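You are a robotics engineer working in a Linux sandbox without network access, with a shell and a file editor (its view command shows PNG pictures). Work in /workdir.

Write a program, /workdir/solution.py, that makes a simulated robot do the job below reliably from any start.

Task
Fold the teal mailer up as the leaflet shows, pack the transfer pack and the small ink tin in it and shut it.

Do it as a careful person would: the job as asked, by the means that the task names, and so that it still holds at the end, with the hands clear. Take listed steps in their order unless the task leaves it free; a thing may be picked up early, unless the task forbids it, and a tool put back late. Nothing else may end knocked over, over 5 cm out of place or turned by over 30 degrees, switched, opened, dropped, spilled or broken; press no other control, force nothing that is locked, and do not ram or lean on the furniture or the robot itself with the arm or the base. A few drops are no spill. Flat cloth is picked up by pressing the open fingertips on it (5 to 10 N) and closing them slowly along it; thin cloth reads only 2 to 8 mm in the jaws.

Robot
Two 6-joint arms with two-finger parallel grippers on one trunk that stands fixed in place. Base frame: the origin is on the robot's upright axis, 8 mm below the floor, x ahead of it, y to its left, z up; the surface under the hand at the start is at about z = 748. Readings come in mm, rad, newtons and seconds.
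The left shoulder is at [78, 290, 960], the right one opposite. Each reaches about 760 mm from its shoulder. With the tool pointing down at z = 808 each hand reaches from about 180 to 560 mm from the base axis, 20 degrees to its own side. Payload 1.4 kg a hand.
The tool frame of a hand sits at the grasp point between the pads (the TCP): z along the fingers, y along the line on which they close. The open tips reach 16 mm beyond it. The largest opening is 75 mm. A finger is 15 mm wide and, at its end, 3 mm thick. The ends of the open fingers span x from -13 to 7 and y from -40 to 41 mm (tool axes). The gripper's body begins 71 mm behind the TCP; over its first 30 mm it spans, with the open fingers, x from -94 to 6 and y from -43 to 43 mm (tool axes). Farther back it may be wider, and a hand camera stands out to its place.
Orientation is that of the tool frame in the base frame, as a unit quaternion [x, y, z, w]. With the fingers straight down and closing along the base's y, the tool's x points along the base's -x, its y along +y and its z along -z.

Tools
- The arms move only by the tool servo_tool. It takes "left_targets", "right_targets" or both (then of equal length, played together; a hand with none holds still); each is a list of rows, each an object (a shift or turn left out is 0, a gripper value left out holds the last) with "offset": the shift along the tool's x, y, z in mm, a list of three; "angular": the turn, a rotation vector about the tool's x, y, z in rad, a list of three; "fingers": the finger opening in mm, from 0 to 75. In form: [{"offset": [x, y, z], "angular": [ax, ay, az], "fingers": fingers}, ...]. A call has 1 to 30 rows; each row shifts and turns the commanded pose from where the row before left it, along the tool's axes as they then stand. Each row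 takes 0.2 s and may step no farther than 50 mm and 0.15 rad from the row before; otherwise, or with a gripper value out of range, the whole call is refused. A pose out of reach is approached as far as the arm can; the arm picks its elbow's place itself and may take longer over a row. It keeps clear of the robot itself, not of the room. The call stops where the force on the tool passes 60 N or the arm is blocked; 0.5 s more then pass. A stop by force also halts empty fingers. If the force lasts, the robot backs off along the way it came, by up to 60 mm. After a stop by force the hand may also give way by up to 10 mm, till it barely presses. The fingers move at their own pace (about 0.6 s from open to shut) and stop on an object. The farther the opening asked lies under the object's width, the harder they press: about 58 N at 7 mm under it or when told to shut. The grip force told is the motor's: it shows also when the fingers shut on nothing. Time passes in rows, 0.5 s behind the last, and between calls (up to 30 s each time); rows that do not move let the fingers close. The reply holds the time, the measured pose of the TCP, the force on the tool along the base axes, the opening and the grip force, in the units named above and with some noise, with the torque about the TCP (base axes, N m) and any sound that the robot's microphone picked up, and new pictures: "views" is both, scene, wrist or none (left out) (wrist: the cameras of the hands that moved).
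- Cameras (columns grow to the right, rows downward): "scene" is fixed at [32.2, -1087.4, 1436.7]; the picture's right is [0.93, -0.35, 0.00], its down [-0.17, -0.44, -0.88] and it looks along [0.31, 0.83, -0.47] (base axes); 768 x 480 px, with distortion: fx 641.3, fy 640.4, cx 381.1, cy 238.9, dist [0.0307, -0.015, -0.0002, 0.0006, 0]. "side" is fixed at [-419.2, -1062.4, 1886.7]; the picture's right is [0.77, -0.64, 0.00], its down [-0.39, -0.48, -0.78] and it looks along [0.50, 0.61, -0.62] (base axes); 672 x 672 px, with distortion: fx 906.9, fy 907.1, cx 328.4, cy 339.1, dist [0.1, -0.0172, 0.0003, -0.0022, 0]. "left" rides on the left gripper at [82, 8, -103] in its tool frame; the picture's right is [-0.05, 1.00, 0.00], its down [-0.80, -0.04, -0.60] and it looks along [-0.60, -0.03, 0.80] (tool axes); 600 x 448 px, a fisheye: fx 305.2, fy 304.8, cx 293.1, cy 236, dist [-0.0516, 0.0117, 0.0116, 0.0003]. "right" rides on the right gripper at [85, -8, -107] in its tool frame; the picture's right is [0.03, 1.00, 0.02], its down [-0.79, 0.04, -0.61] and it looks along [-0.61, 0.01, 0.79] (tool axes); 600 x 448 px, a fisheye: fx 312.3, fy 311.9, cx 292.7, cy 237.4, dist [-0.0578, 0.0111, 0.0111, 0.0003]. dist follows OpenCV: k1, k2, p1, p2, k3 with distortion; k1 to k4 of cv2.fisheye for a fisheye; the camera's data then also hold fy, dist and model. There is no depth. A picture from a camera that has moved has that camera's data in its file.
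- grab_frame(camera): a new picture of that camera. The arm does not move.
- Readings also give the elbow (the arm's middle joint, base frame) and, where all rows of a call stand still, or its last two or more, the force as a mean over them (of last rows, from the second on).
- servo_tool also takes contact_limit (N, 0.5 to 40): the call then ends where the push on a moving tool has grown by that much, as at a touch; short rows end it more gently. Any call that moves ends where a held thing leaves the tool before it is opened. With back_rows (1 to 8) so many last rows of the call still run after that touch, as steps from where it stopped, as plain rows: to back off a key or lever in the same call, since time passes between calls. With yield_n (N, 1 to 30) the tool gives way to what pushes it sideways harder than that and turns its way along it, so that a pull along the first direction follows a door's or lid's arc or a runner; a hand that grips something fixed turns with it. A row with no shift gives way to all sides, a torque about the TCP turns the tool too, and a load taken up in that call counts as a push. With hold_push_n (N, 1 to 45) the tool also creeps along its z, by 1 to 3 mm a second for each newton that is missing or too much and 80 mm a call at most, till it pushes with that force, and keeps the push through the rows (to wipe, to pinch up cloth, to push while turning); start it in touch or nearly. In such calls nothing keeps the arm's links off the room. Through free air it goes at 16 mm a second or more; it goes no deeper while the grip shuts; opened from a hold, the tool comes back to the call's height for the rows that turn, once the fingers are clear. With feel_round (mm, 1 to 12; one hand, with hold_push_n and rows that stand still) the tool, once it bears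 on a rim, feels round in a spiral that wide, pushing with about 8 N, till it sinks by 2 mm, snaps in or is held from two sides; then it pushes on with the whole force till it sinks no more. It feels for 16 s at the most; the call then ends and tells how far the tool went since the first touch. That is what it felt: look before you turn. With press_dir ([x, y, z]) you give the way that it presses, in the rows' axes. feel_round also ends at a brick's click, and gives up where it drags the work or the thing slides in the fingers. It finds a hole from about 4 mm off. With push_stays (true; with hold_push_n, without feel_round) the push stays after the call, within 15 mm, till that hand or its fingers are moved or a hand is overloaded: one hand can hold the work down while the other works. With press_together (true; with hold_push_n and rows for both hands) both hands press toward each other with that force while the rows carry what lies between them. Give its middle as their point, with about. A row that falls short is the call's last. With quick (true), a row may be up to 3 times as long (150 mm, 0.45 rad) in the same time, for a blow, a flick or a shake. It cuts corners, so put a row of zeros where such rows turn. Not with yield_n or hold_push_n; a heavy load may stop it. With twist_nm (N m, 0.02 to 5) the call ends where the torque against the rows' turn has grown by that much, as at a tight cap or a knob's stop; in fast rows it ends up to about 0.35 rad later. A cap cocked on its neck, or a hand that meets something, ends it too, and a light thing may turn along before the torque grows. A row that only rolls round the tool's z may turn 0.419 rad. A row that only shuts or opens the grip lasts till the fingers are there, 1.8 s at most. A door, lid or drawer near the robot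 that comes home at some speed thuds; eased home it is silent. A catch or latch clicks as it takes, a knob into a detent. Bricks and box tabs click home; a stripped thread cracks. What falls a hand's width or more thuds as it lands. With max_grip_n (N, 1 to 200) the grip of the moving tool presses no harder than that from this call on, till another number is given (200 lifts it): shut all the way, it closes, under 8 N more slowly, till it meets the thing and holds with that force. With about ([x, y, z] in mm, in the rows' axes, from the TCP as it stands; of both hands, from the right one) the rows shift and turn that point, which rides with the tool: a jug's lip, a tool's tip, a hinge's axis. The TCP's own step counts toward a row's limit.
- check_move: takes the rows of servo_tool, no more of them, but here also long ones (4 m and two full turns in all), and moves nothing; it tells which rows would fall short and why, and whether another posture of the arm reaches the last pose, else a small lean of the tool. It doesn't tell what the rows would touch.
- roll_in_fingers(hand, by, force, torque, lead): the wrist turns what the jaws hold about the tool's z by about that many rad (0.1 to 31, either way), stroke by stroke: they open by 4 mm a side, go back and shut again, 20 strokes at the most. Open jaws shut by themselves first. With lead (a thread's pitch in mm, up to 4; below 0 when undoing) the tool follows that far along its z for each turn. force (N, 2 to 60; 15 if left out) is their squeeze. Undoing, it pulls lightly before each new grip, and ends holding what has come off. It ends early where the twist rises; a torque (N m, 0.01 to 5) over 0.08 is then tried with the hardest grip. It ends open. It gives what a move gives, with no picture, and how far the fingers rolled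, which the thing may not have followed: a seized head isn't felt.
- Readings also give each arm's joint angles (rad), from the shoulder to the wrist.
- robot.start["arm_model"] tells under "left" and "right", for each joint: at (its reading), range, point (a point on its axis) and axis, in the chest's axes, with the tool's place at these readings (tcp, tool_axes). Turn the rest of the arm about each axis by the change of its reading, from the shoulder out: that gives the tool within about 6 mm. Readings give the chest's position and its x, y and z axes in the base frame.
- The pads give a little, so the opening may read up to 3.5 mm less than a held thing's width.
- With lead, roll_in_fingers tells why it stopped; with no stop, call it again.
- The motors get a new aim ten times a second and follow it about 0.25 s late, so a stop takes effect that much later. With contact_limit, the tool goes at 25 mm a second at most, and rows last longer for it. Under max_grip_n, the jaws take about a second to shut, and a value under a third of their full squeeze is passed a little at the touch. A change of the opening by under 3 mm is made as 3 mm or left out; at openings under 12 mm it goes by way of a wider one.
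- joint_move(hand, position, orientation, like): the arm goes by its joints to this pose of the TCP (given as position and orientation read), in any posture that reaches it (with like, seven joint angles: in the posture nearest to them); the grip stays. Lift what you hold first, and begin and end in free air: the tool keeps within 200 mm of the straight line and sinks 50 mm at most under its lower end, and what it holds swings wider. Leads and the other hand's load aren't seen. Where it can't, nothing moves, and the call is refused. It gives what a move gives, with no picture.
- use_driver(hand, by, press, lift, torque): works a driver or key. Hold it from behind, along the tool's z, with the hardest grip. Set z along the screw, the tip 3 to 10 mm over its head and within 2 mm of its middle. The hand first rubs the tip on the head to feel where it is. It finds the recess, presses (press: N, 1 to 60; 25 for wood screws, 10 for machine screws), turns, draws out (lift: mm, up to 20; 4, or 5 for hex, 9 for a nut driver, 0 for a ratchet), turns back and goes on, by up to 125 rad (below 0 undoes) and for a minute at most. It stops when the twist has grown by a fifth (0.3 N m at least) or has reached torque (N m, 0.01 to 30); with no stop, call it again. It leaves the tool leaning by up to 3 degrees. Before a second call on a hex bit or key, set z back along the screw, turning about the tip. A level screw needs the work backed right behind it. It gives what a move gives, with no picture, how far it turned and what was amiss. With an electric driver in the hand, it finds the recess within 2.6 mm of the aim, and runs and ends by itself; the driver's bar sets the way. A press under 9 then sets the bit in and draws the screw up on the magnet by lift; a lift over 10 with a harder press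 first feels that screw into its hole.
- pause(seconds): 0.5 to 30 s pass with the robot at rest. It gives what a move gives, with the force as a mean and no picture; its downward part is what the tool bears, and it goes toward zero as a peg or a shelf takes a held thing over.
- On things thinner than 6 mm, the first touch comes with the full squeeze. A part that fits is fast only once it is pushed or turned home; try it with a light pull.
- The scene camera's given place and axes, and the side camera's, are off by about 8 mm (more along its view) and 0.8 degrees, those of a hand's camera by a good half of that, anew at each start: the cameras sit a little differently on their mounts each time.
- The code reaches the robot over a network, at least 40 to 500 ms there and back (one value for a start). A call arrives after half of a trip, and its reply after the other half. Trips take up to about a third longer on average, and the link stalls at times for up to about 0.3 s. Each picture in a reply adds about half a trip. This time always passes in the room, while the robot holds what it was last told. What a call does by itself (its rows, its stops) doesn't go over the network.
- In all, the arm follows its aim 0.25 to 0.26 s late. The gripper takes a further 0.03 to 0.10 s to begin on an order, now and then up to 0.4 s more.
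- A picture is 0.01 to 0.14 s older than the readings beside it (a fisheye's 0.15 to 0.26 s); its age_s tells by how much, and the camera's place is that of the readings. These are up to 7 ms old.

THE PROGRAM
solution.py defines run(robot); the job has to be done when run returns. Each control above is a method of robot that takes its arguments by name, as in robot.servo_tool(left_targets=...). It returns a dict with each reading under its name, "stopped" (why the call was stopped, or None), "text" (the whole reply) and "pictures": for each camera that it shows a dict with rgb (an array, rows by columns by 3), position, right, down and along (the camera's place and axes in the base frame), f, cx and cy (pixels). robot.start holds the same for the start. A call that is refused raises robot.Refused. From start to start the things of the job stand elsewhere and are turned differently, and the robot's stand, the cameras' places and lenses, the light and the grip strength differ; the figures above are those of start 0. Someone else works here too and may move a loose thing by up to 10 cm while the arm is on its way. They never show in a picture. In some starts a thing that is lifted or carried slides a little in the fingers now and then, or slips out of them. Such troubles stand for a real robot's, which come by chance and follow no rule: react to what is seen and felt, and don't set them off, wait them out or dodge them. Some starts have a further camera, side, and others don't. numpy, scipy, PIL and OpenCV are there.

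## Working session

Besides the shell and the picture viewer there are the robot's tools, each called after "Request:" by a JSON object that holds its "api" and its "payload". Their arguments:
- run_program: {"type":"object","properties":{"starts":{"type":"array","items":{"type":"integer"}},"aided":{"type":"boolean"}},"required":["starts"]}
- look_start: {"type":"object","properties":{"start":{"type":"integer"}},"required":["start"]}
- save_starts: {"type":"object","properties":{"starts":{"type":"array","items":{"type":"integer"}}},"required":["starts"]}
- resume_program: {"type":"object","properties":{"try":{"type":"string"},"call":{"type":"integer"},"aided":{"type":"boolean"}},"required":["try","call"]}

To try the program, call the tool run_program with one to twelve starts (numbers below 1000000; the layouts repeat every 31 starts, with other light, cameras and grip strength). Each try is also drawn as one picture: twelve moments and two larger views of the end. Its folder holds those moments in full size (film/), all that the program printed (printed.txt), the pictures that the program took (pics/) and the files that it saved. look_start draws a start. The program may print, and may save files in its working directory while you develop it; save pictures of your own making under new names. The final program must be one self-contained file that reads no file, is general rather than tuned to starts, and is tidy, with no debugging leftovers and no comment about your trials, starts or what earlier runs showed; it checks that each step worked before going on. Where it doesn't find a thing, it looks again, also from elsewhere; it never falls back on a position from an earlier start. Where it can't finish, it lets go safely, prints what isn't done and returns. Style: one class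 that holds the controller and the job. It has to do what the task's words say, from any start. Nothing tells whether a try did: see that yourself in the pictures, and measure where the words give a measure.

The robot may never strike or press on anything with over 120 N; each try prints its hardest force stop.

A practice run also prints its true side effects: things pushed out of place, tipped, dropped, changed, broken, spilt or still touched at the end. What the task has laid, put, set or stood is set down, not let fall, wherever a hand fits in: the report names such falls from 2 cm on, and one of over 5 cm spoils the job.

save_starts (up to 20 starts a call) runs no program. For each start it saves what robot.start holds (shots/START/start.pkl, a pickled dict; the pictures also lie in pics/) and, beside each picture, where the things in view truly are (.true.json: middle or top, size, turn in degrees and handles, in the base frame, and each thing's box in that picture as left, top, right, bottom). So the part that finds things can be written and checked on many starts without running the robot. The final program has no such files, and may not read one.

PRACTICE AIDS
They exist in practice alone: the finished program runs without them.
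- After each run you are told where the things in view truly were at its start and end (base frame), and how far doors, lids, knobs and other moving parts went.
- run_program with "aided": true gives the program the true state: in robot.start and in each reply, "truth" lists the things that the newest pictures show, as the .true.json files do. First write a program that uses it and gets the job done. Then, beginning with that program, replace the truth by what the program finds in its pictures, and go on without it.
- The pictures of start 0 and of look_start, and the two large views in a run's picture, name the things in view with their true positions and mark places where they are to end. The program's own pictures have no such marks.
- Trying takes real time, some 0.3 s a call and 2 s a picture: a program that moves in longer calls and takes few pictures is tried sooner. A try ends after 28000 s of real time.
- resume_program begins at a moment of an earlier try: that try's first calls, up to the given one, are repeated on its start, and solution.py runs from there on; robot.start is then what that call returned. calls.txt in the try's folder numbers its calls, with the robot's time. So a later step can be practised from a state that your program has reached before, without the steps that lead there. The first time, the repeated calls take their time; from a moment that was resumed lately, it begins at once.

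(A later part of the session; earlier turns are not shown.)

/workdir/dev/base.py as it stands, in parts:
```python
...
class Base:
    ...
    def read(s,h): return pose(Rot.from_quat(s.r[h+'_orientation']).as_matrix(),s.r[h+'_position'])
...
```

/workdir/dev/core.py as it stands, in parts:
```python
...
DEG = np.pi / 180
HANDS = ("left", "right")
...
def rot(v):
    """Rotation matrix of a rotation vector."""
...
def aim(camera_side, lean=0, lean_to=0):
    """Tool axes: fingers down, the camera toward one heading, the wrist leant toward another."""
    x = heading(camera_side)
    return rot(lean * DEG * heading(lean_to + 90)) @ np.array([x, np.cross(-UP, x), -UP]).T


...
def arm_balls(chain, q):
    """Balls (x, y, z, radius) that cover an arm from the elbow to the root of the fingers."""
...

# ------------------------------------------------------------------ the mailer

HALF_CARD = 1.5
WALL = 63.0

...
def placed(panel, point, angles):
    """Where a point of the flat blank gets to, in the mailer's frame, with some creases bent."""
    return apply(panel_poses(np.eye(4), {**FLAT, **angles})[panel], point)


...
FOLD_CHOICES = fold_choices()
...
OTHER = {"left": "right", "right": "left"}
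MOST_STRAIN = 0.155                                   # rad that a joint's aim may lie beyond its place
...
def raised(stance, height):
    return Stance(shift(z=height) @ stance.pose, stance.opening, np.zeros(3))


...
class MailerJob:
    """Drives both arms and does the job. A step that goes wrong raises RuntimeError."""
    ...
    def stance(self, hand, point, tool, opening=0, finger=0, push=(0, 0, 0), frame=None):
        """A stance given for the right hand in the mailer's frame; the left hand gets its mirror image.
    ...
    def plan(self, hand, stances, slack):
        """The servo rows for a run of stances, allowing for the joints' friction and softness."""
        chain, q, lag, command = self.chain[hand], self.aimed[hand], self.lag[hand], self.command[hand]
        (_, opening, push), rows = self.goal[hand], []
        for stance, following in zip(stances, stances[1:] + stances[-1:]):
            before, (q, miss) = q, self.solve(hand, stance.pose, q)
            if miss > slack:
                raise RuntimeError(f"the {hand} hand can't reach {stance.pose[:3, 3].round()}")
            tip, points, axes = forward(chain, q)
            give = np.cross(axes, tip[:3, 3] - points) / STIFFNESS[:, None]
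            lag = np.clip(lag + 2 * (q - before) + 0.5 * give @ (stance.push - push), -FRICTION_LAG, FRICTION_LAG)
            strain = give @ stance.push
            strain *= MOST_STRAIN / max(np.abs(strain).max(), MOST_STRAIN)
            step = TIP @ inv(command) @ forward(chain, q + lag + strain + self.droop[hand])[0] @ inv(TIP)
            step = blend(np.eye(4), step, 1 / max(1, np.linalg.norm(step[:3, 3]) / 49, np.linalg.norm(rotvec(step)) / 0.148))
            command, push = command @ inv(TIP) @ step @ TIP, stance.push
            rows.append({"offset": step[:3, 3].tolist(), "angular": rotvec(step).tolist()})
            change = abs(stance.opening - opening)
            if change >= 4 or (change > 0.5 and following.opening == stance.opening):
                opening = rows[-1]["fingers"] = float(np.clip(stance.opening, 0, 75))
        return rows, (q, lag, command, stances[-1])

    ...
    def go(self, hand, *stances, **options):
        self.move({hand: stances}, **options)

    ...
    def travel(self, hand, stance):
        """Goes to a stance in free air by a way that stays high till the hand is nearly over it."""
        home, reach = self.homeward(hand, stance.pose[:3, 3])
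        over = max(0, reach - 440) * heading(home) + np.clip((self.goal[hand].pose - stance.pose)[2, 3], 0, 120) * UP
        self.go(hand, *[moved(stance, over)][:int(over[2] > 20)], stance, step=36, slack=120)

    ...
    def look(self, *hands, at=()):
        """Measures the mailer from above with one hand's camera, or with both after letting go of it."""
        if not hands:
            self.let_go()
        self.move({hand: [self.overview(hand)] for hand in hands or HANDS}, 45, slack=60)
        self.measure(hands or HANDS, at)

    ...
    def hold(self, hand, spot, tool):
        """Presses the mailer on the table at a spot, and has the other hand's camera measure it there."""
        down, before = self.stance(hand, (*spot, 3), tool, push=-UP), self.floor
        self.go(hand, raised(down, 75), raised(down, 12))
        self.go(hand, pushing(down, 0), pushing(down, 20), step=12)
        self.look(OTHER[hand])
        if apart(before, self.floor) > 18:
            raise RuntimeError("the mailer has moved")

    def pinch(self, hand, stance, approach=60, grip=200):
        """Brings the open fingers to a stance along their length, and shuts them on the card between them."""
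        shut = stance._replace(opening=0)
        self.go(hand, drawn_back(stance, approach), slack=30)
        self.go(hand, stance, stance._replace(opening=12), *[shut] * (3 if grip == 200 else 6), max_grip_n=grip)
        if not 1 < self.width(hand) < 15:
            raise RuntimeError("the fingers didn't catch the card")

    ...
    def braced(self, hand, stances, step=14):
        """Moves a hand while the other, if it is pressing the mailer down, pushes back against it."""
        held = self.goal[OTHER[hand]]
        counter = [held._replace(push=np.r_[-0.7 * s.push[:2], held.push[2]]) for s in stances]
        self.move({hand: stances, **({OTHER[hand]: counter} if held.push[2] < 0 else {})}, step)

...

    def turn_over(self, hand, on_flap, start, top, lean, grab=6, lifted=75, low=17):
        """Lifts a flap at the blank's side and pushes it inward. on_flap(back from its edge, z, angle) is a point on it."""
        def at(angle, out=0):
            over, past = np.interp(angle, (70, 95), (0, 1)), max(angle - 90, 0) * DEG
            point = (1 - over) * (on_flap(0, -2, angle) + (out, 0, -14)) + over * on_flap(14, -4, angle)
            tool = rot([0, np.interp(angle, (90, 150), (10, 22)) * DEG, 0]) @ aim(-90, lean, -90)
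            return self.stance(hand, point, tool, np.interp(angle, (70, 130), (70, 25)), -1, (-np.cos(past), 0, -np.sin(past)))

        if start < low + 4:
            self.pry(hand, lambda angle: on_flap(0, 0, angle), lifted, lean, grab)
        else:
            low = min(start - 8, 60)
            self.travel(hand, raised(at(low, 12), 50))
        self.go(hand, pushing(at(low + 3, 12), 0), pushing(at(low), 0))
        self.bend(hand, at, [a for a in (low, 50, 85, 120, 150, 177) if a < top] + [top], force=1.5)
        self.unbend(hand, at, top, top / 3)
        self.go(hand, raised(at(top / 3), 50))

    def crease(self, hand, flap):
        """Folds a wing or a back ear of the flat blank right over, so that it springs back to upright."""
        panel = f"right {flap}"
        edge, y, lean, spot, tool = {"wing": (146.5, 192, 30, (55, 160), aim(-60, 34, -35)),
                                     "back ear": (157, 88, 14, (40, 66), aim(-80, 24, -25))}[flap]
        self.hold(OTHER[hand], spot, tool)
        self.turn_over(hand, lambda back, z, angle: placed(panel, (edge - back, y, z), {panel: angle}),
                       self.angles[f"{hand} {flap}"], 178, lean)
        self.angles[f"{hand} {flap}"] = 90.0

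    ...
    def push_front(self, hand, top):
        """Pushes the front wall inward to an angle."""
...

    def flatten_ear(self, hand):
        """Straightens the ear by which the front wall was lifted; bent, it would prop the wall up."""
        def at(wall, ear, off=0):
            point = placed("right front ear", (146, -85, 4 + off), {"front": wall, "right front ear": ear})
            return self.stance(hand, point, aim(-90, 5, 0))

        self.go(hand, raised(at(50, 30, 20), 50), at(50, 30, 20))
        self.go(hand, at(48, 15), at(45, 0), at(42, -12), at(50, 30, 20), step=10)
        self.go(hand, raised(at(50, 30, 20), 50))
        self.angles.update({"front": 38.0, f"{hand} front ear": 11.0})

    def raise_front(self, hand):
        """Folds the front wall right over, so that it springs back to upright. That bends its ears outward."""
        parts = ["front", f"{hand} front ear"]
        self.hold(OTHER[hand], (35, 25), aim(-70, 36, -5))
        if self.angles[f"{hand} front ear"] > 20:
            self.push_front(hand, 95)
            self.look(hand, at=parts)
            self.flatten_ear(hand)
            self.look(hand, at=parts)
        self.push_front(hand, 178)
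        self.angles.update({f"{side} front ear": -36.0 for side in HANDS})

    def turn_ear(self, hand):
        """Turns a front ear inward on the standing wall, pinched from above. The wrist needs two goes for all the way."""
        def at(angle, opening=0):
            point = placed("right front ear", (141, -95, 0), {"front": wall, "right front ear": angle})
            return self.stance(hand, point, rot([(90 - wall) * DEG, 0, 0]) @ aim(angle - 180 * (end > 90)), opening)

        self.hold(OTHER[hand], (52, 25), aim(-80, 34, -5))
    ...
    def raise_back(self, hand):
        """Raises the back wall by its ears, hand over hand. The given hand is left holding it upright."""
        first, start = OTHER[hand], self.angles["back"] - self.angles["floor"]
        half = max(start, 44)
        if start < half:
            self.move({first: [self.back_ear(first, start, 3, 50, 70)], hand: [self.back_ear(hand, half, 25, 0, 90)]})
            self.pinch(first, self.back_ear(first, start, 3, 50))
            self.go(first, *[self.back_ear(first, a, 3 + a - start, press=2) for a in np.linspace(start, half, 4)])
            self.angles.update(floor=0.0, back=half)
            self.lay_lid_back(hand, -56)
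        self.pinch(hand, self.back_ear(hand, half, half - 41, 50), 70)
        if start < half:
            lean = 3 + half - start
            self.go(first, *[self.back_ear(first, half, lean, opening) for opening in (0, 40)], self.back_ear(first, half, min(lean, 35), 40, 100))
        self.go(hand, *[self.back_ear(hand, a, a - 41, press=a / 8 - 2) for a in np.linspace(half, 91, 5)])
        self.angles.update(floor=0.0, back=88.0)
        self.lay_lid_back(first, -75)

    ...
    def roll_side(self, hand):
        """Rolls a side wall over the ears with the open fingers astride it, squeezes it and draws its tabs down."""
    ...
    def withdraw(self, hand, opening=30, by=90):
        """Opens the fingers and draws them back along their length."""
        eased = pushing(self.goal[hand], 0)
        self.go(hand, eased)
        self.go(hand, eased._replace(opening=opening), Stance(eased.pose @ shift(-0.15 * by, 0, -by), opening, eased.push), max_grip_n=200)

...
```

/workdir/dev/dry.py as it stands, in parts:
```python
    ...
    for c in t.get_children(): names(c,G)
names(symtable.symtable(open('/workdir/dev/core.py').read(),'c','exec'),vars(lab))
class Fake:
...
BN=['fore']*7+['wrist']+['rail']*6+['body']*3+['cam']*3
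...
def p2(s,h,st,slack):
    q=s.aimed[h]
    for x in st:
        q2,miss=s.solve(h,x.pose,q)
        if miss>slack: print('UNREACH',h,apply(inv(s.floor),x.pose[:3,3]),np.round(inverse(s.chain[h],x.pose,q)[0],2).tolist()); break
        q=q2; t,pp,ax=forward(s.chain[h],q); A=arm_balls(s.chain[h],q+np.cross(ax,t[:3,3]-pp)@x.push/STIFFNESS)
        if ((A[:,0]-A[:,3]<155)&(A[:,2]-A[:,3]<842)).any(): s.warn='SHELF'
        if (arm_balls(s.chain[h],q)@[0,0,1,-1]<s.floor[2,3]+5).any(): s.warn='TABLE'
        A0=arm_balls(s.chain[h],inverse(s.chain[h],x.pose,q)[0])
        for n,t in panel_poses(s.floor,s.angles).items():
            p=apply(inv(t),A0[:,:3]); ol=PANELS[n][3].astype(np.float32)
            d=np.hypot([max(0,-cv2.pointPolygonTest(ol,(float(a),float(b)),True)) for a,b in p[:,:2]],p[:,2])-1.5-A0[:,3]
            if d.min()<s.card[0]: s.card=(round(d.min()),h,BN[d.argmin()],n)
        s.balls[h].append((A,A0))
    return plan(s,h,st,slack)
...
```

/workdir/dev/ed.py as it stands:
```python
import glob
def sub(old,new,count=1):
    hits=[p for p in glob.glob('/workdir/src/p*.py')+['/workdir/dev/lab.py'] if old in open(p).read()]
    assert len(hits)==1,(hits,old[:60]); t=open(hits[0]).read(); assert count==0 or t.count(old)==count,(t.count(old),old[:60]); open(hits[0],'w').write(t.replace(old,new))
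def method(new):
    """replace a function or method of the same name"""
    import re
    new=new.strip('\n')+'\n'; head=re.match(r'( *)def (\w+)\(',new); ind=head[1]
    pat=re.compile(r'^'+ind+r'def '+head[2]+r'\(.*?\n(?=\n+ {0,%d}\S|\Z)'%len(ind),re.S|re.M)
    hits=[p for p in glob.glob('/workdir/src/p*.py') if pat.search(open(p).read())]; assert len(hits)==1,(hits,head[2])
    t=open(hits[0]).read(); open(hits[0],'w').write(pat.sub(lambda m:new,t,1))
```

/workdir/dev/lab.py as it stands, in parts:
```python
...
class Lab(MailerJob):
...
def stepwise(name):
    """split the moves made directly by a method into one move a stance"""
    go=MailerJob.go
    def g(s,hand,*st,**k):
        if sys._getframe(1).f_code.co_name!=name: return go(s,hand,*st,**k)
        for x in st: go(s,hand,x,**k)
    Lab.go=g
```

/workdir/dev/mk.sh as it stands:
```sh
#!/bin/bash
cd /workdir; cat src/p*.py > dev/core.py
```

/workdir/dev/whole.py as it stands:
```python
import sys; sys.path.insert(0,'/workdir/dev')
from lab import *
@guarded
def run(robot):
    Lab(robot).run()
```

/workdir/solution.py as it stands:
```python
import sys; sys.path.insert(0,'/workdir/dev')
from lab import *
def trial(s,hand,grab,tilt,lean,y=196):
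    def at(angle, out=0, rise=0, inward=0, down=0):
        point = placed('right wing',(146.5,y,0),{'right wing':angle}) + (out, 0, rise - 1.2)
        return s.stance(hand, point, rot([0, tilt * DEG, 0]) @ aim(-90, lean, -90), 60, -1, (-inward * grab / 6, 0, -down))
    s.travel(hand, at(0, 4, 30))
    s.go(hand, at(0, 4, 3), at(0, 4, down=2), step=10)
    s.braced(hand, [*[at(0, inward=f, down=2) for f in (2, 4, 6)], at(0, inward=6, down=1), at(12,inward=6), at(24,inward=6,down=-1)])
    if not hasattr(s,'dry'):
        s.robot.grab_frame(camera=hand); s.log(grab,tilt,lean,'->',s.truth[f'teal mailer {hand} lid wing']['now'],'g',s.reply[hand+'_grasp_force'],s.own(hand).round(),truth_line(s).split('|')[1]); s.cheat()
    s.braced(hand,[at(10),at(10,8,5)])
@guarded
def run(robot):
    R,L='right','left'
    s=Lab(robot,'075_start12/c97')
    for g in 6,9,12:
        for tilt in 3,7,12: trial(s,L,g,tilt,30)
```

```bash
cd /workdir && cat > /tmp/e.py <<'EOF'
import sys; sys.path.insert(0,'/workdir/dev')
from ed import *
method('''
    def pry(self, hand, edge_at, top, lean=8, grab=7.5):
        """Lifts a flat panel by one fingertip against its edge, far enough for its crease to keep a set."""
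        def at(angle, out=0, rise=0, inward=0, down=0):
            point = edge_at(angle) + (out, 0, rise - 1.2)
            return self.stance(hand, point, rot([0, 5 * DEG, 0]) @ aim(-90, lean, -90), 60, -1, (-inward, 0, -down))

        self.travel(hand, at(0, 4, 30))
        self.go(hand, at(0, 4, 3), at(0, 4, down=2), step=10)
        stages = ((0, grab / 3, 2), (0, grab / 1.5, 2), (0, grab, 2), (0, grab, 1), (0.16, grab, 0), (0.33, 1.3 + 0.7 * grab, -1),
                  (0.6, 1.8 + 0.44 * grab, 0), (1, 2.1 + 0.2 * grab, 2), (1, 2.5, 2), (0.6, 0, 0))
        self.braced(hand, [at(share * top, 0, 0, inward, down) for share, inward, down in stages] + [at(0.45 * top, 12)])
''')
sub("def turn_over(self, hand, on_flap, start, top, lean, grab=6, lifted=75, low=17):","def turn_over(self, hand, on_flap, start, top, lean, grab, lifted=75, low=17):")
sub('''        edge, y, lean, spot, tool = {"wing": (146.5, 192, 30, (55, 160), aim(-60, 34, -35)),
                                     "back ear": (157, 88, 14, (40, 66), aim(-80, 24, -25))}[flap]''',
'''        edge, y, lean, grab, spot, tool = {"wing": (146.5, 196, 30, 9.5, (55, 160), aim(-60, 34, -35)),
                                           "back ear": (157, 88, 14, 7.5, (40, 66), aim(-80, 24, -25))}[flap]''')
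sub('''self.angles[f"{hand} {flap}"], 178, lean)''','''self.angles[f"{hand} {flap}"], 178, lean, grab)''')
sub('''        self.go(hand, raised(down, 75), raised(down, 12))
''','''        self.go(hand, raised(down, 75), raised(down, 12), slack=40)
''')
method('''
    def flatten_ear(self, hand):
        """Straightens the ear by which the front wall was lifted; bent inward, it would prop the wall up."""
        wall, ear = self.angles["front"], self.angles[f"{hand} front ear"]
        end = -min(1.2 * ear + 8, 42)
        way = [*np.linspace((wall, ear), (88, 10), 4), *np.linspace((88, 0), (88, end), 4), (88, end), (88, -5), (70, -2), (wall, 0)]
        self.pinch(hand, self.front_ear(hand, wall, ear, 46))
        self.go(hand, *[self.front_ear(hand, *angles) for angles in way])
        self.withdraw(hand, 20, 60)
        self.angles[f"{hand} front ear"] = 0.0
''')
sub('''    def flatten_ear(self, hand):''','''    def front_ear(self, hand, wall, ear, opening=0, roll=0):
        """The stance that pinches a front ear from its top edge."""
        point = placed("right front ear", (141, -95, 0), {"front": wall, "right front ear": ear})
        return self.stance(hand, point, rot([(90 - wall) * DEG, 0, 0]) @ aim(ear + roll), opening)

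    def flatten_ear(self, hand):''')
sub('''            point = placed("right front ear", (141, -95, 0), {"front": wall, "right front ear": angle})
            return self.stance(hand, point, rot([(90 - wall) * DEG, 0, 0]) @ aim(angle - 180 * (end > 90)), opening)
''','''            return self.front_ear(hand, wall, angle, opening, -180 * (end > 90))
''')
method('''
    def raise_front(self, hand):
        """Folds the front wall right over, so that it springs back to upright. That bends its ears outward."""
        parts = ["front", f"{hand} front ear"]
        self.hold(OTHER[hand], (35, 25), aim(-70, 36, -5))
        if self.angles["front"] < 38:
            self.push_front(hand, 95)
            self.look(hand, at=parts)
        if self.angles[f"{hand} front ear"] > 7:
            self.flatten_ear(hand)
            self.look(hand, at=parts)
        self.push_front(hand, 178)
        self.angles.update({f"{side} front ear": -36.0 for side in HANDS})
''')
sub("3 + a - start, press=2)","3 + a - start, press=4)")
sub("press=a / 8 - 2)","press=a / 5 - 3)")
EOF
python3 /tmp/e.py && cp dev/whole.py solution.py && python3 dev/dry.py 8 20 2>&1 | tail -30
```

```text
crease>hold:1232 card 1 left rail left back ear
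crease>turn_over>pry>braced:1262 card 1 left rail left back ear
crease>turn_over>bend>braced:1262 card 1 left rail left back ear
crease>turn_over>unbend>braced:1262 card 1 left rail left back ear
look>let_go:1250 card 1 left rail left back ear
fold_side>raise_back>lay_lid_back:1410 card -14 left rail tuck
fold_side>raise_back>lay_lid_back:1410 card -24 right rail tuck
fold_side>roll_side>braced:1262 card -11 right rail right inner
fold_side>roll_side>braced:1262 card 0 right rail right wing
fold_side>roll_side>braced:1262 card 2 right rail right wing
fold_side>roll_side:1450 card 4 right rail right wing
fold_side>roll_side:1451 card 4 right rail right wing
fold_side>roll_side>withdraw:1495 card 4 right rail right wing
fold_side>roll_side>withdraw:1496 card 4 right rail right wing
fold_side>pinch:1241 card 4 right rail right wing
fold_side:1476 card 5 right rail right wing
fold_side>roll_side>braced:1262 card -11 left rail left inner
fold_side>roll_side>braced:1262 card 0 left rail left wing
fold_side>roll_side>braced:1262 card 2 left rail left wing
fold_side>roll_side:1450 card 4 left rail left wing
fold_side>roll_side:1451 card 4 left rail left wing
fold_side>roll_side>withdraw:1495 card 4 left rail left wing
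fold_side>roll_side>withdraw:1496 card 4 left rail left wing
shut>crease_tuck:1534 card -25 left rail lid
shut>tuck_in:1549 card -3 left rail tuck
shut>tuck_in>bend>braced:1262 card -19 left rail tuck
shut>tuck_in>bend>braced:1262 card -10 left rail tuck
The mailer is folded, packed and shut.
20 The mailer is folded, packed and shut.
dry done
```

```bash
cd /workdir && python3 dev/dry.py 8 2>&1 | grep -v card; cat >> dev/lab.py <<'EOF'
def stepbraced(name):
    br=MailerJob.braced
    def g(s,hand,st,*a):
        if sys._getframe(1).f_code.co_name!=name: return br(s,hand,st,*a)
        for x in st: br(s,hand,[x],*a)
    Lab.braced=g
EOF
cat > solution.py <<'EOF'
import sys; sys.path.insert(0,'/workdir/dev')
from lab import *
@guarded
def run(robot):
    R,L='right','left'
    s=Lab(robot,'075_start8/c324'); stepbraced('roll_side')
    s.auto=('scene',R); s.show=(2,3,4,5,6,7,8,9,15,17)
    s.roll_side(R)
EOF
python3 dev/dry.py 2>&1 | grep -v card
```

```text
8 lift_front:1330 SHELF
raise_front>flatten_ear>pinch:1240 SHELF
The mailer is folded, packed and shut.
dry done
dry done
```

Request:
{"api": "resume_program", "payload": {"try": "075_start8", "call": 324, "aided": true}}

```text
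start 8: the program ran to its end; ended at 564 s after 63 calls; force stops 0; side effects: order box left front ear is still touched; order box left back ear is still touched; picture: runs/079_start8/film.png
truly, at the start (base frame, mm): teal mailer middle [378.0, -43.0, 740.0], turned -82.0 degrees; transfer pack middle [332.0, 269.0, 748.0], turned -17.0 degrees; teal mailer inside top [382.0, -43.0, 742.0], turned -82.0 degrees; small ink tin middle [333.0, -390.0, 749.0], turned 147.0 degrees; teal mailer left wall top middle [356.0, 125.0, 740.0], turned to 0.0 degrees (shut 90.0, open 0.0); teal mailer left outer wall middle [361.0, 90.0, 740.0], turned to 0.0 degrees (shut 90.0, open 0.0); teal mailer left inner wall middle [352.0, 159.0, 740.0], turned to 0.0 degrees (shut 90.0, open 0.0); teal mailer left front ear middle [271.0, 71.0, 740.0], turned to -0.0 degrees (shut 90.0, open 0.0); teal mailer right front ear middle [304.0, -182.0, 740.0], turned to -0.0 degrees (shut 90.0, open 0.0); teal mailer left back ear middle [453.0, 95.0, 740.0], turned to 0.0 degrees (shut 90.0, open 0.0); teal mailer front wall middle [286.0, -56.0, 740.0], turned to 0.0 degrees (shut 90.0, open 0.0); teal mailer right outer wall middle [396.0, -177.0, 740.0], turned to 0.0 degrees (shut 90.0, open 0.0); teal mailer right wall top middle [401.0, -212.0, 740.0], turned to 0.0 degrees (shut 90.0, open 0.0); teal mailer right inner wall middle [405.0, -246.0, 740.0], turned to 0.0 degrees (shut 90.0, open 0.0); teal mailer back wall middle [471.0, -31.0, 740.0], turned to -0.0 degrees (shut 90.0, open 0.0); teal mailer right back ear middle [486.0, -158.0, 740.0], turned to 0.0 degrees (shut 90.0, open 0.0)
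truly, at the end (base frame, mm): teal mailer middle [399.0, 0.0, 743.0], turned -85.0 degrees; transfer pack middle [317.0, 353.0, 748.0], turned 11.0 degrees; teal mailer inside top [403.0, 0.0, 744.0], turned -85.0 degrees; small ink tin middle [333.0, -390.0, 749.0], turned 147.0 degrees; teal mailer left back ear middle [424.0, 104.0, 777.0], turned to 86.9 degrees (shut 90.0, open 0.0); teal mailer left outer wall middle [386.0, 134.0, 743.0], turned to 0.8 degrees (shut 90.0, open 0.0); teal mailer left front ear middle [352.0, 99.0, 773.0], turned to 82.4 degrees (shut 90.0, open 0.0); teal mailer right wall top middle [406.0, -100.0, 806.0], turned to 79.8 degrees (shut 90.0, open 0.0); teal mailer left wall top middle [382.0, 169.0, 744.0], turned to 0.0 degrees (shut 90.0, open 0.0); teal mailer right front ear middle [372.0, -103.0, 773.0], turned to 89.5 degrees (shut 90.0, open 0.0); teal mailer right inner wall middle [407.0, -96.0, 776.0], turned to 99.4 degrees (shut 90.0, open 0.0); teal mailer right outer wall middle [407.0, -103.0, 774.0], turned to 89.6 degrees (shut 90.0, open 0.0); teal mailer right back ear middle [444.0, -96.0, 777.0], turned to 89.5 degrees (shut 90.0, open 0.0); teal mailer left inner wall middle [379.0, 203.0, 744.0], turned to -0.0 degrees (shut 90.0, open 0.0); teal mailer back wall middle [461.0, 6.0, 777.0], turned to 84.9 degrees (shut 90.0, open 0.0); teal mailer left lid wing middle [486.0, 99.0, 865.0], turned to 93.3 degrees (shut 90.0, open 0.0)
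truly, parts that move: teal mailer left wall top turns from 90 (shut) to 0 (open) degrees: 0 at the start, 0 to 0 on the way, 0 at the end; teal mailer left outer wall turns from 90 (shut) to 0 (open) degrees: 0 at the start, 0 to 0.9 on the way, 0.8 at the end; teal mailer left inner wall turns from 90 (shut) to 0 (open) degrees: 0 at the start, 0 to 0 on the way, -0 at the end; teal mailer left front ear turns from 90 (shut) to 0 (open) degrees: -0 at the start, -78.9 to 161.3 on the way, 82.4 at the end; teal mailer right front ear turns from 90 (shut) to 0 (open) degrees: -0 at the start, -78.9 to 161.9 on the way, 89.5 at the end; teal mailer left back ear turns from 90 (shut) to 0 (open) degrees: 0 at the start, 0 to 172 on the way, 86.9 at the end; teal mailer front wall turns from 90 (shut) to 0 (open) degrees: 0 at the start, 0 to 162 on the way, 87.4 at the end; teal mailer right outer wall turns from 90 (shut) to 0 (open) degrees: 0 at the start, 0 to 90.4 on the way, 89.6 at the end
```

```bash
cd /workdir && ./L
```

```text
079_start8
1 roll_side | B=85 F=87 lid=-47 Lbe=88 Lfe=84 Lw=93 Ro=26 Rt=36 | box[0 8 3] yaw-1 tilt3 l[101 29 28] e[1 -4 0] f[1 -1 17] w2 g59 r[253 3 36] e[2 0 -2] f[-1 1 2] w50
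2 braced | Rbe=89 Rfe=85 Ro=28 | box[0 8 3] yaw-1 tilt3 l[101 29 28] e[1 -4 0] f[1 -1 17] w2 g60 r[196 4 43] e[1 1 -1] f[1 1 -1] w50
3 braced | Ro=57 Rt=49 Ri=3 | box[0 7 3] yaw-1 tilt3 l[100 28 28] e[0 -4 0] f[2 -2 18] w2 g60 r[152 -1 70] e[1 7 4] f[3 3 -2] w50
4 braced | Rfe=89 Ro=84 Rt=52 | box[1 7 3] yaw-1 tilt3 l[99 28 28] e[-2 -4 0] f[1 -1 17] w2 g60 r[106 -7 73] e[-2 2 3] f[2 -1 1] w55
5 braced | Ro=90 Rt=62 Ri=7 | box[1 7 3] yaw-1 tilt3 l[98 28 28] e[-2 -4 0] f[3 -1 15] w2 g60 r[81 -12 66] e[-1 -4 -3] f[6 -3 4] w62
6 braced | Rt=90 Ri=10 | box[1 7 3] yaw-1 tilt3 l[98 28 28] e[-2 -5 0] f[2 -1 16] w2 g60 r[74 -11 48] e[-2 -7 -7] f[4 -1 3] w65
7 braced | Rbe=91 Rt=94 Ri=33 | box[1 7 3] yaw-1 tilt3 l[99 28 28] e[-2 -5 0] f[2 0 14] w2 g60 r[75 -6 24] e[-1 -9 -8] f[2 -4 3] w58 g2
 KEY stopped in row 3 (right hand) the held thing left the tool; the commanded pose is now the measured one
8 braced | Rt=82 Ri=58 | box[0 9 3] tilt3 l[100 29 28] e[0 -4 0] f[3 -1 18] w2 g60 r[81 -2 8] e[-3 -5 -4] f[1 -2 0] w49 g2
9 braced | | box[0 9 3] tilt3 l[100 29 28] e[0 -4 0] f[3 -1 18] w2 g60 r[81 -2 8] e[-3 -5 -4] f[1 -2 0] w49 g2
 KEY stopped in row 3 (right hand) the held thing left the tool; the commanded pose is now the measured one
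10 braced | Rt=71 Ri=93 | box[-1 10 3] tilt3 l[100 29 28] e[0 -3 0] f[3 0 19] w2 g60 r[91 0 8] e[-2 -3 -4] f[-1 2 -2] w28
11 braced | | box[0 10 3] tilt3 l[100 29 28] e[0 -3 0] f[3 0 19] w2 g60 r[91 0 8] e[-2 -3 -4] f[-1 2 -2] w28
 KEY stopped in row 3 (right hand) the held thing left the tool; the commanded pose is now the measured one
12 braced | Rbe=90 Rt=75 Ri=104 | box[0 11 3] tilt3 l[100 30 28] e[0 -3 0] f[2 -1 17] w2 g60 r[101 0 9] e[2 -3 -4] f[-2 4 -2] w13
13 braced | | box[0 11 3] tilt3 l[100 30 28] e[0 -3 0] f[2 -1 17] w2 g60 r[101 0 9] e[2 -3 -4] f[-2 4 -2] w13
14 braced | Ri=106 | box[0 11 3] tilt3 l[100 30 27] e[0 -3 -1] f[4 0 18] w2 g60 r[100 1 9] e[-1 -2 -4] f[1 0 1] w9 g60
15 braced | | box[0 11 3] tilt3 l[100 30 27] e[0 -3 -1] f[4 0 17] w2 g60 r[100 1 9] e[-1 -2 -4] f[1 1 2] w9 g61
16 braced | | box[0 11 3] tilt3 l[100 30 27] e[0 -3 -1] f[3 1 16] w2 g60 r[100 1 9] e[-1 -2 -4] f[-1 0 1] w9 g60
17 braced | | box[0 11 3] tilt3 l[100 30 27] e[0 -3 -1] f[3 0 15] w2 g60 r[100 1 9] e[-1 -2 -4] f[1 0 1] w9 g60
18 roll_side | Rt=72 Ri=109 | box[0 11 3] tilt3 l[100 30 27] e[0 -3 -1] f[2 0 17] w2 g60 r[103 -2 6] e[3 -5 -6] f[-1 0 22] w8 g60
19 roll_side | Rt=80 Ri=100 | box[0 11 2] tilt2 l[100 30 27] e[0 -3 -1] f[2 3 16] w2 g59 r[103 -1 5] e[3 -4 -7] f[-1 -1 21] w9 g13
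 KEY heard click, click
20 withdraw | | box[0 11 2] tilt2 l[100 30 26] e[0 -3 -2] f[3 0 17] w2 g60 r[101 2 7] e[1 -1 -5] f[0 -2 -4] w9 g13
21 withdraw | Lfe=82 | box[0 11 2] tilt2 l[100 30 26] e[0 -3 -2] f[3 0 16] w2 g60 r[102 -21 99] e[2 1 0] f[0 0 -1] w30
```

View /workdir/v/m.png

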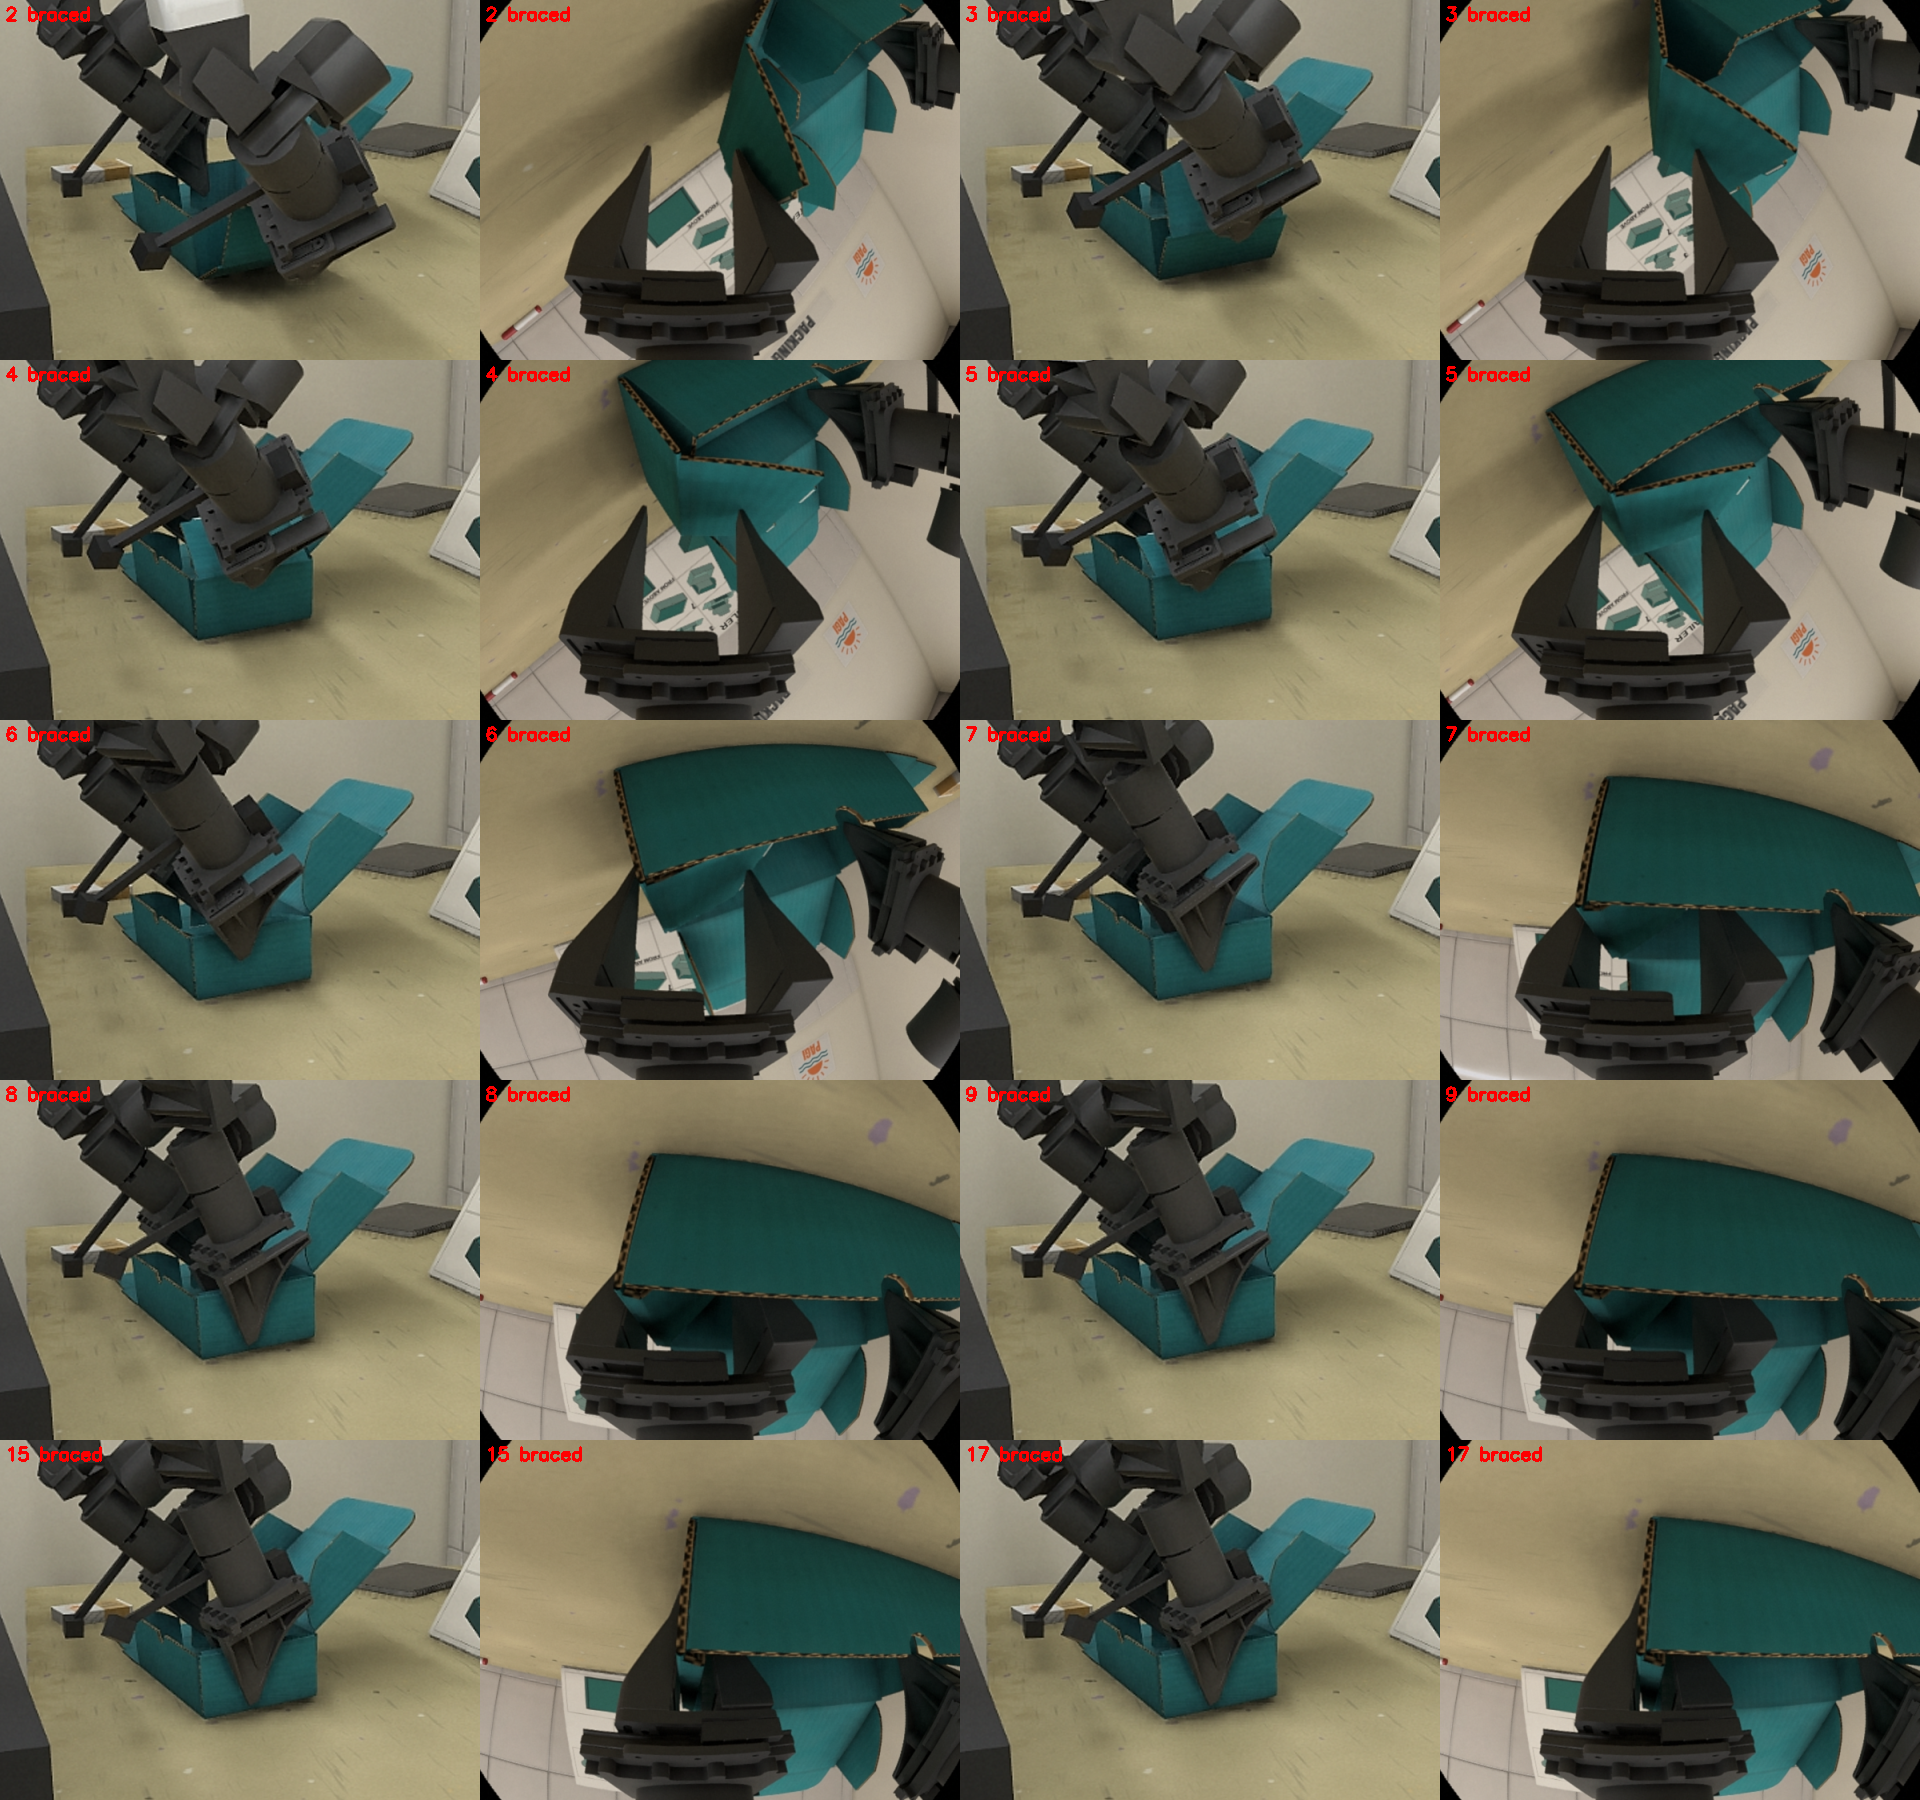

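```bash
cd /workdir && sed -n 322,340p runs/075_start8/calls.txt | cut -c1-260; grep -n -A14 "fold_side 324" runs/075_start8/log.txt | cut -c1-220
```

```text
322 521.1 s servo_tool
323 522.1 s pause
324 522.2 s grab_frame
325 526.2 s servo_tool
326 529.6 s servo_tool
327 532.9 s servo_tool
328 534.4 s servo_tool
329 537.2 s servo_tool
330 539.4 s servo_tool
331 542.0 s servo_tool
332 544.4 s servo_tool
333 546.4 s servo_tool
334 548.2 s servo_tool
335 549.3 s pause
336 549.4 s grab_frame
337 553.3 s servo_tool
338 557.3 s servo_tool
339 560.1 s servo_tool
340 562.9 s servo_tool
37:fold_side 324 Rt=36 | box[-1  8] yaw-1  ERR F-8 Ro+40 Rt-22 0.75
38-   KEY stopped in row 11 (right hand) the held thing left the tool; the commanded pose is now the measured one
39-fold_side 336 Rt=45 Ri=67 | box[-1  6] yaw0  ERR Ro+52 Rt+8 Ri-8 
40-   KEY stopped in row 3 (right hand) the held thing left the tool; the commanded pose is now the measured one
41-fold_side LOST 348 Lbe=62 Lfe=68 Rfe=89 Ro=87 Rt=7 Ri=128 | box[122  33] yaw14  ERR Lbe+28 Lfe+18 Rt+68 Ri-24 0.27
42-TROUBLE 348 the mailer isn't where it was ['fold_side:1477', 'look:1025', '_measure:105', 'measure:1033']
43-   KEY stopped (left hand) the held thing left the tool; the commanded pose is now the measured one
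44-find_mailer LOST 357 B=38 Lbe=43 Rbe=86 Rfe=86 Ro=24 Ri=101 | box[ -13 -110] yaw25  ERR B+48 Lbe+47 Lfe+18 Ro+66 Rt+66 0.15
45-   KEY right hand out of reach, approached as far as the arm can row 3 (row 3: the arm would meet the other arm; short by 17.0 mm and 0.07 rad)
46-find_mailer LOST 363 lid=-45 Lfe=75 Lo=3 Ro=27 Rt=17 Ri=104 | box[127 -42] yaw0  ERR B+47 Lbe+47 Lfe+11 Ro+63 Rt+58 0.18
47-find_mailer LOST 368  | box[343 -41] yaw-38  ERR B+47 Lbe+47 Lfe+11 Ro+62 Rt+57 0.00
```

```bash
cd /workdir && cat > solution.py <<'EOF'
import sys; sys.path.insert(0,'/workdir/dev')
from lab import *
@guarded
def run(robot):
    R,L='right','left'
    s=Lab(robot,'075_start8/c324')
    s.auto=('scene',R); s.show=(3,4,5,6)
    s.roll_side(R)
EOF
python3 dev/dry.py 2>&1 | grep -v card
```

```text
dry done
```

Request:
{"api": "resume_program", "payload": {"try": "075_start8", "call": 324, "aided": true}}

```text
start 8: the program ran to its end; ended at 546 s after 24 calls; force stops 0; side effects: order box left front ear is still touched; order box left back ear is still touched; picture: runs/080_start8/film.png
truly, at the start (base frame, mm): teal mailer middle [378.0, -43.0, 740.0], turned -82.0 degrees; transfer pack middle [332.0, 269.0, 748.0], turned -17.0 degrees; teal mailer inside top [382.0, -43.0, 742.0], turned -82.0 degrees; small ink tin middle [333.0, -390.0, 749.0], turned 147.0 degrees; teal mailer left wall top middle [356.0, 125.0, 740.0], turned to 0.0 degrees (shut 90.0, open 0.0); teal mailer left outer wall middle [361.0, 90.0, 740.0], turned to 0.0 degrees (shut 90.0, open 0.0); teal mailer left inner wall middle [352.0, 159.0, 740.0], turned to 0.0 degrees (shut 90.0, open 0.0); teal mailer left front ear middle [271.0, 71.0, 740.0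], turned to -0.0 degrees (shut 90.0, open 0.0); teal mailer right front ear middle [304.0, -182.0, 740.0], turned to -0.0 degrees (shut 90.0, open 0.0); teal mailer left back ear middle [453.0, 95.0, 740.0], turned to 0.0 degrees (shut 90.0, open 0.0); teal mailer front wall middle [286.0, -56.0, 740.0], turned to 0.0 degrees (shut 90.0, open 0.0); teal mailer right outer wall middle [396.0, -177.0, 740.0], turned to 0.0 degrees (shut 90.0, open 0.0); teal mailer right wall top middle [401.0, -212.0, 740.0], turned to 0.0 degrees (shut 90.0, open 0.0); teal mailer right inner wall middle [405.0, -246.0, 740.0], turned to 0.0 degrees (shut 90.0, open 0.0); teal mailer back wall middle [471.0, -31.0, 740.0], turned to -0.0 degrees (shut 90.0, open 0.0); teal mailer right back ear middle [486.0, -158.0, 740.0], turned to 0.0 degrees (shut 90.0, open 0.0)
truly, at the end (base frame, mm): teal mailer middle [397.0, 1.0, 743.0], turned -84.0 degrees; transfer pack middle [317.0, 353.0, 748.0], turned 11.0 degrees; teal mailer inside top [401.0, 2.0, 744.0], turned -84.0 degrees; small ink tin middle [333.0, -390.0, 749.0], turned 147.0 degrees; teal mailer left back ear middle [423.0, 106.0, 776.0], turned to 86.8 degrees (shut 90.0, open 0.0); teal mailer left outer wall middle [384.0, 136.0, 743.0], turned to 0.8 degrees (shut 90.0, open 0.0); teal mailer left front ear middle [350.0, 101.0, 773.0], turned to 82.7 degrees (shut 90.0, open 0.0); teal mailer right wall top middle [405.0, -98.0, 806.0], turned to 77.3 degrees (shut 90.0, open 0.0); teal mailer left wall top middle [380.0, 171.0, 744.0], turned to 0.0 degrees (shut 90.0, open 0.0); teal mailer right front ear middle [370.0, -102.0, 773.0], turned to 89.5 degrees (shut 90.0, open 0.0); teal mailer right inner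 wall middle [405.0, -95.0, 776.0], turned to 101.9 degrees (shut 90.0, open 0.0); teal mailer right outer wall middle [406.0, -102.0, 774.0], turned to 89.7 degrees (shut 90.0, open 0.0); teal mailer right back ear middle [442.0, -95.0, 776.0], turned to 89.5 degrees (shut 90.0, open 0.0); teal mailer left inner wall middle [377.0, 205.0, 744.0], turned to -0.0 degrees (shut 90.0, open 0.0); teal mailer back wall middle [460.0, 8.0, 776.0], turned to 85.0 degrees (shut 90.0, open 0.0); teal mailer left lid wing middle [484.0, 101.0, 865.0], turned to 93.3 degrees (shut 90.0, open 0.0)
truly, parts that move: teal mailer left wall top turns from 90 (shut) to 0 (open) degrees: 0 at the start, 0 to 0 on the way, 0 at the end; teal mailer left outer wall turns from 90 (shut) to 0 (open) degrees: 0 at the start, 0 to 0.9 on the way, 0.8 at the end; teal mailer left inner wall turns from 90 (shut) to 0 (open) degrees: 0 at the start, 0 to 0 on the way, -0 at the end; teal mailer left front ear turns from 90 (shut) to 0 (open) degrees: -0 at the start, -0 to 84.7 on the way, 82.7 at the end; teal mailer right front ear turns from 90 (shut) to 0 (open) degrees: -0 at the start, -0 to 90.1 on the way, 89.5 at the end; teal mailer left back ear turns from 90 (shut) to 0 (open) degrees: 0 at the start, 0 to 88.4 on the way, 86.8 at the end; teal mailer front wall turns from 90 (shut) to 0 (open) degrees: 0 at the start, 0 to 87.2 on the way, 87.2 at the end; teal mailer right outer wall turns from 90 (shut) to 0 (open) degrees: 0 at the start, 0 to 90.4 on the way, 89.7 at the end
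```

```bash
cd /workdir && ./L
```

```text
080_start8
1 roll_side | B=85 F=87 lid=-47 Lbe=88 Lfe=84 Lw=93 Ro=26 Rt=36 | box[0 8 3] yaw-1 tilt3 l[102 28 28] e[1 -4 0] f[2 -2 17] w2 g60 r[253 3 36] e[2 0 -2] f[0 1 2] w50
2 braced | Rbe=90 Rfe=90 Ro=90 Rt=64 Ri=7 | box[1 6 3] yaw-2 tilt3 l[97 28 28] e[-3 -5 0] f[4 0 16] w2 g60 r[82 -12 65] e[-1 -4 -5] f[5 -4 6] w62
3 braced | Rt=85 Ri=57 | box[0 8 3] yaw-1 tilt3 l[100 29 28] e[0 -4 0] f[1 0 17] w2 g60 r[82 -2 7] e[-1 -5 -5] f[4 -3 3] w48 g1
4 braced | Rt=68 Ri=112 | box[-2 9 3] tilt3 l[103 29 27] e[3 -4 -1] f[1 -1 16] w2 g60 r[99 2 8] e[-2 -1 -5] f[0 2 1] w9 g59
5 roll_side | Rt=65 Ri=115 | box[-2 9 2] tilt3 l[103 29 27] e[2 -4 -1] f[2 0 16] w2 g60 r[102 -1 5] e[2 -4 -7] f[-1 1 22] w8 g56
6 roll_side | Rt=78 Ri=102 | box[-2 9 2] tilt2 l[103 28 26] e[3 -4 -2] f[1 2 15] w2 g60 r[102 0 3] e[2 -3 -9] f[-1 -2 21] w9 g13
7 withdraw | | box[-2 9 2] yaw1 tilt2 l[103 28 26] e[3 -5 -2] f[2 -2 17] w2 g60 r[99 4 6] e[-1 1 -6] f[0 2 -1] w9 g12
8 withdraw | | box[-1 9 2] yaw1 tilt2 l[103 28 26] e[3 -5 -2] f[2 1 16] w2 g60 r[102 -21 99] e[2 2 0] f[1 0 -1] w30
```

```bash
cd /workdir && cat > /tmp/e.py <<'EOF'
import sys; sys.path.insert(0,'/workdir/dev')
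from ed import *
method('''
    def roll_side(self, hand):
        """Rolls a side wall over the ears with the open fingers astride it, squeezes it, and presses its tabs home with the palm."""
        def at(x, z, lean, opening, inward=0, down=0):
            deep = np.interp(z, (17, 44), (1, 0)) * (x < 120)
            tool = rot([0, lean * DEG, 0]) @ aim(-90, 38 + 8 * deep, -90)
            return self.stance(hand, (x, 28 * deep - 6, z), tool, opening, -1, (-inward, 0, -down))

        self.go(hand, raised(at(270, 22, 40, 50), 78), at(270, 22, 40, 50))
        self.braced(hand, [at(215, 28, 40, 50), at(170, 42, 40, 56, 1.5), at(130, 44, 40, 62, 3, 1), at(106, 48, 40, 62, 5, 3)])
        self.braced(hand, [at(106, 44, 20, 64, 4, 5), at(106, 32, 0, 60, 3, 5), at(108, 17, -4, 50, 2, 4)], 8)
        self.braced(hand, [at(108, 17, -4, 30, 1, 1), at(105, 17, -4, 12)] + [at(101, 17, -4, 0)] * 4, 8)
        self.go(hand, *[at(100, 12, 0, 0, 0, down) for down in (3, 3, 3, 30, 30, 27, 30)], max_grip_n=12)
        self.withdraw(hand)
        self.angles.update(zip(FOLD_CHOICES[f"{hand} wall"][0], (90.0, 85.0, 95.0)))
        self.angles.update({"front": 90.0, f"{hand} front ear": 90.0, f"{hand} back ear": 90.0})
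''')
EOF
python3 /tmp/e.py; python3 dev/dry.py 2>&1
```

```text
8 roll_side>braced:1262 card -13 right rail right inner
roll_side>braced:1262 card 2 right rail right front ear
roll_side>braced:1262 card 3 right rail right front ear
roll_side:1451 SHELF
dry done
```

```bash
cd /workdir && python3 - <<'EOF'
p='dev/dry.py'; t=open(p).read()
t=t.replace("""if ((A[:,0]-A[:,3]<155)&(A[:,2]-A[:,3]<842)).any(): s.warn='SHELF'""","""sh=np.minimum(155-A[:,0]+A[:,3],842-A[:,2]+A[:,3])
        if sh.max()>0: s.warn=f'SHELF {BN[sh.argmax()]} {sh.max():.0f}'""")
open(p,'w').write(t)
EOF
python3 dev/dry.py 2>&1
```

```text
8 roll_side>braced:1262 card -13 right rail right inner
roll_side>braced:1262 card 2 right rail right front ear
roll_side>braced:1262 card 3 right rail right front ear
roll_side:1451 SHELF cam 6
dry done
```

```bash
cd /workdir && cat > /tmp/e.py <<'EOF'
import sys; sys.path.insert(0,'/workdir/dev')
from ed import *
sub('''            strain *= MOST_STRAIN / max(np.abs(strain).max(), MOST_STRAIN)
''','''            while np.abs(strain).max() > (0.05 if meets_trunk(chain, q + strain) else MOST_STRAIN):
                strain *= 0.97
''')
sub('''

# ------------------------------------------------------------------ the mailer
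''','''

def meets_trunk(chain, q):
    """Whether the robot would turn an aim down for being too near the shelf on its own trunk."""
    balls = arm_balls(chain, q)
    return (balls[:, [0, 2]] - balls[:, 3:] < (158, 843)).all(1).any()


# ------------------------------------------------------------------ the mailer
''')
sub("(3, 3, 3, 30, 30, 27, 30)","(3, 3, 3, 26, 26, 23, 26)")
EOF
python3 /tmp/e.py; cat > solution.py <<'EOF'
import sys; sys.path.insert(0,'/workdir/dev')
from lab import *
@guarded
def run(robot):
    R,L='right','left'
    s=Lab(robot,'075_start8/c336'); stepwise('roll_side')
    s.auto=('scene',R); s.show=(3,4,5,12)
    s.roll_side(R)
EOF
python3 dev/dry.py 2>&1
```

```text
8 roll_side>braced:1269 card -1 right rail right inner
roll_side>braced:1269 card -4 right rail right inner
roll_side:1458 card -9 right rail right inner
roll_side>withdraw:1502 card -9 right rail right inner
roll_side>withdraw:1503 card -9 right rail right inner
dry done
```

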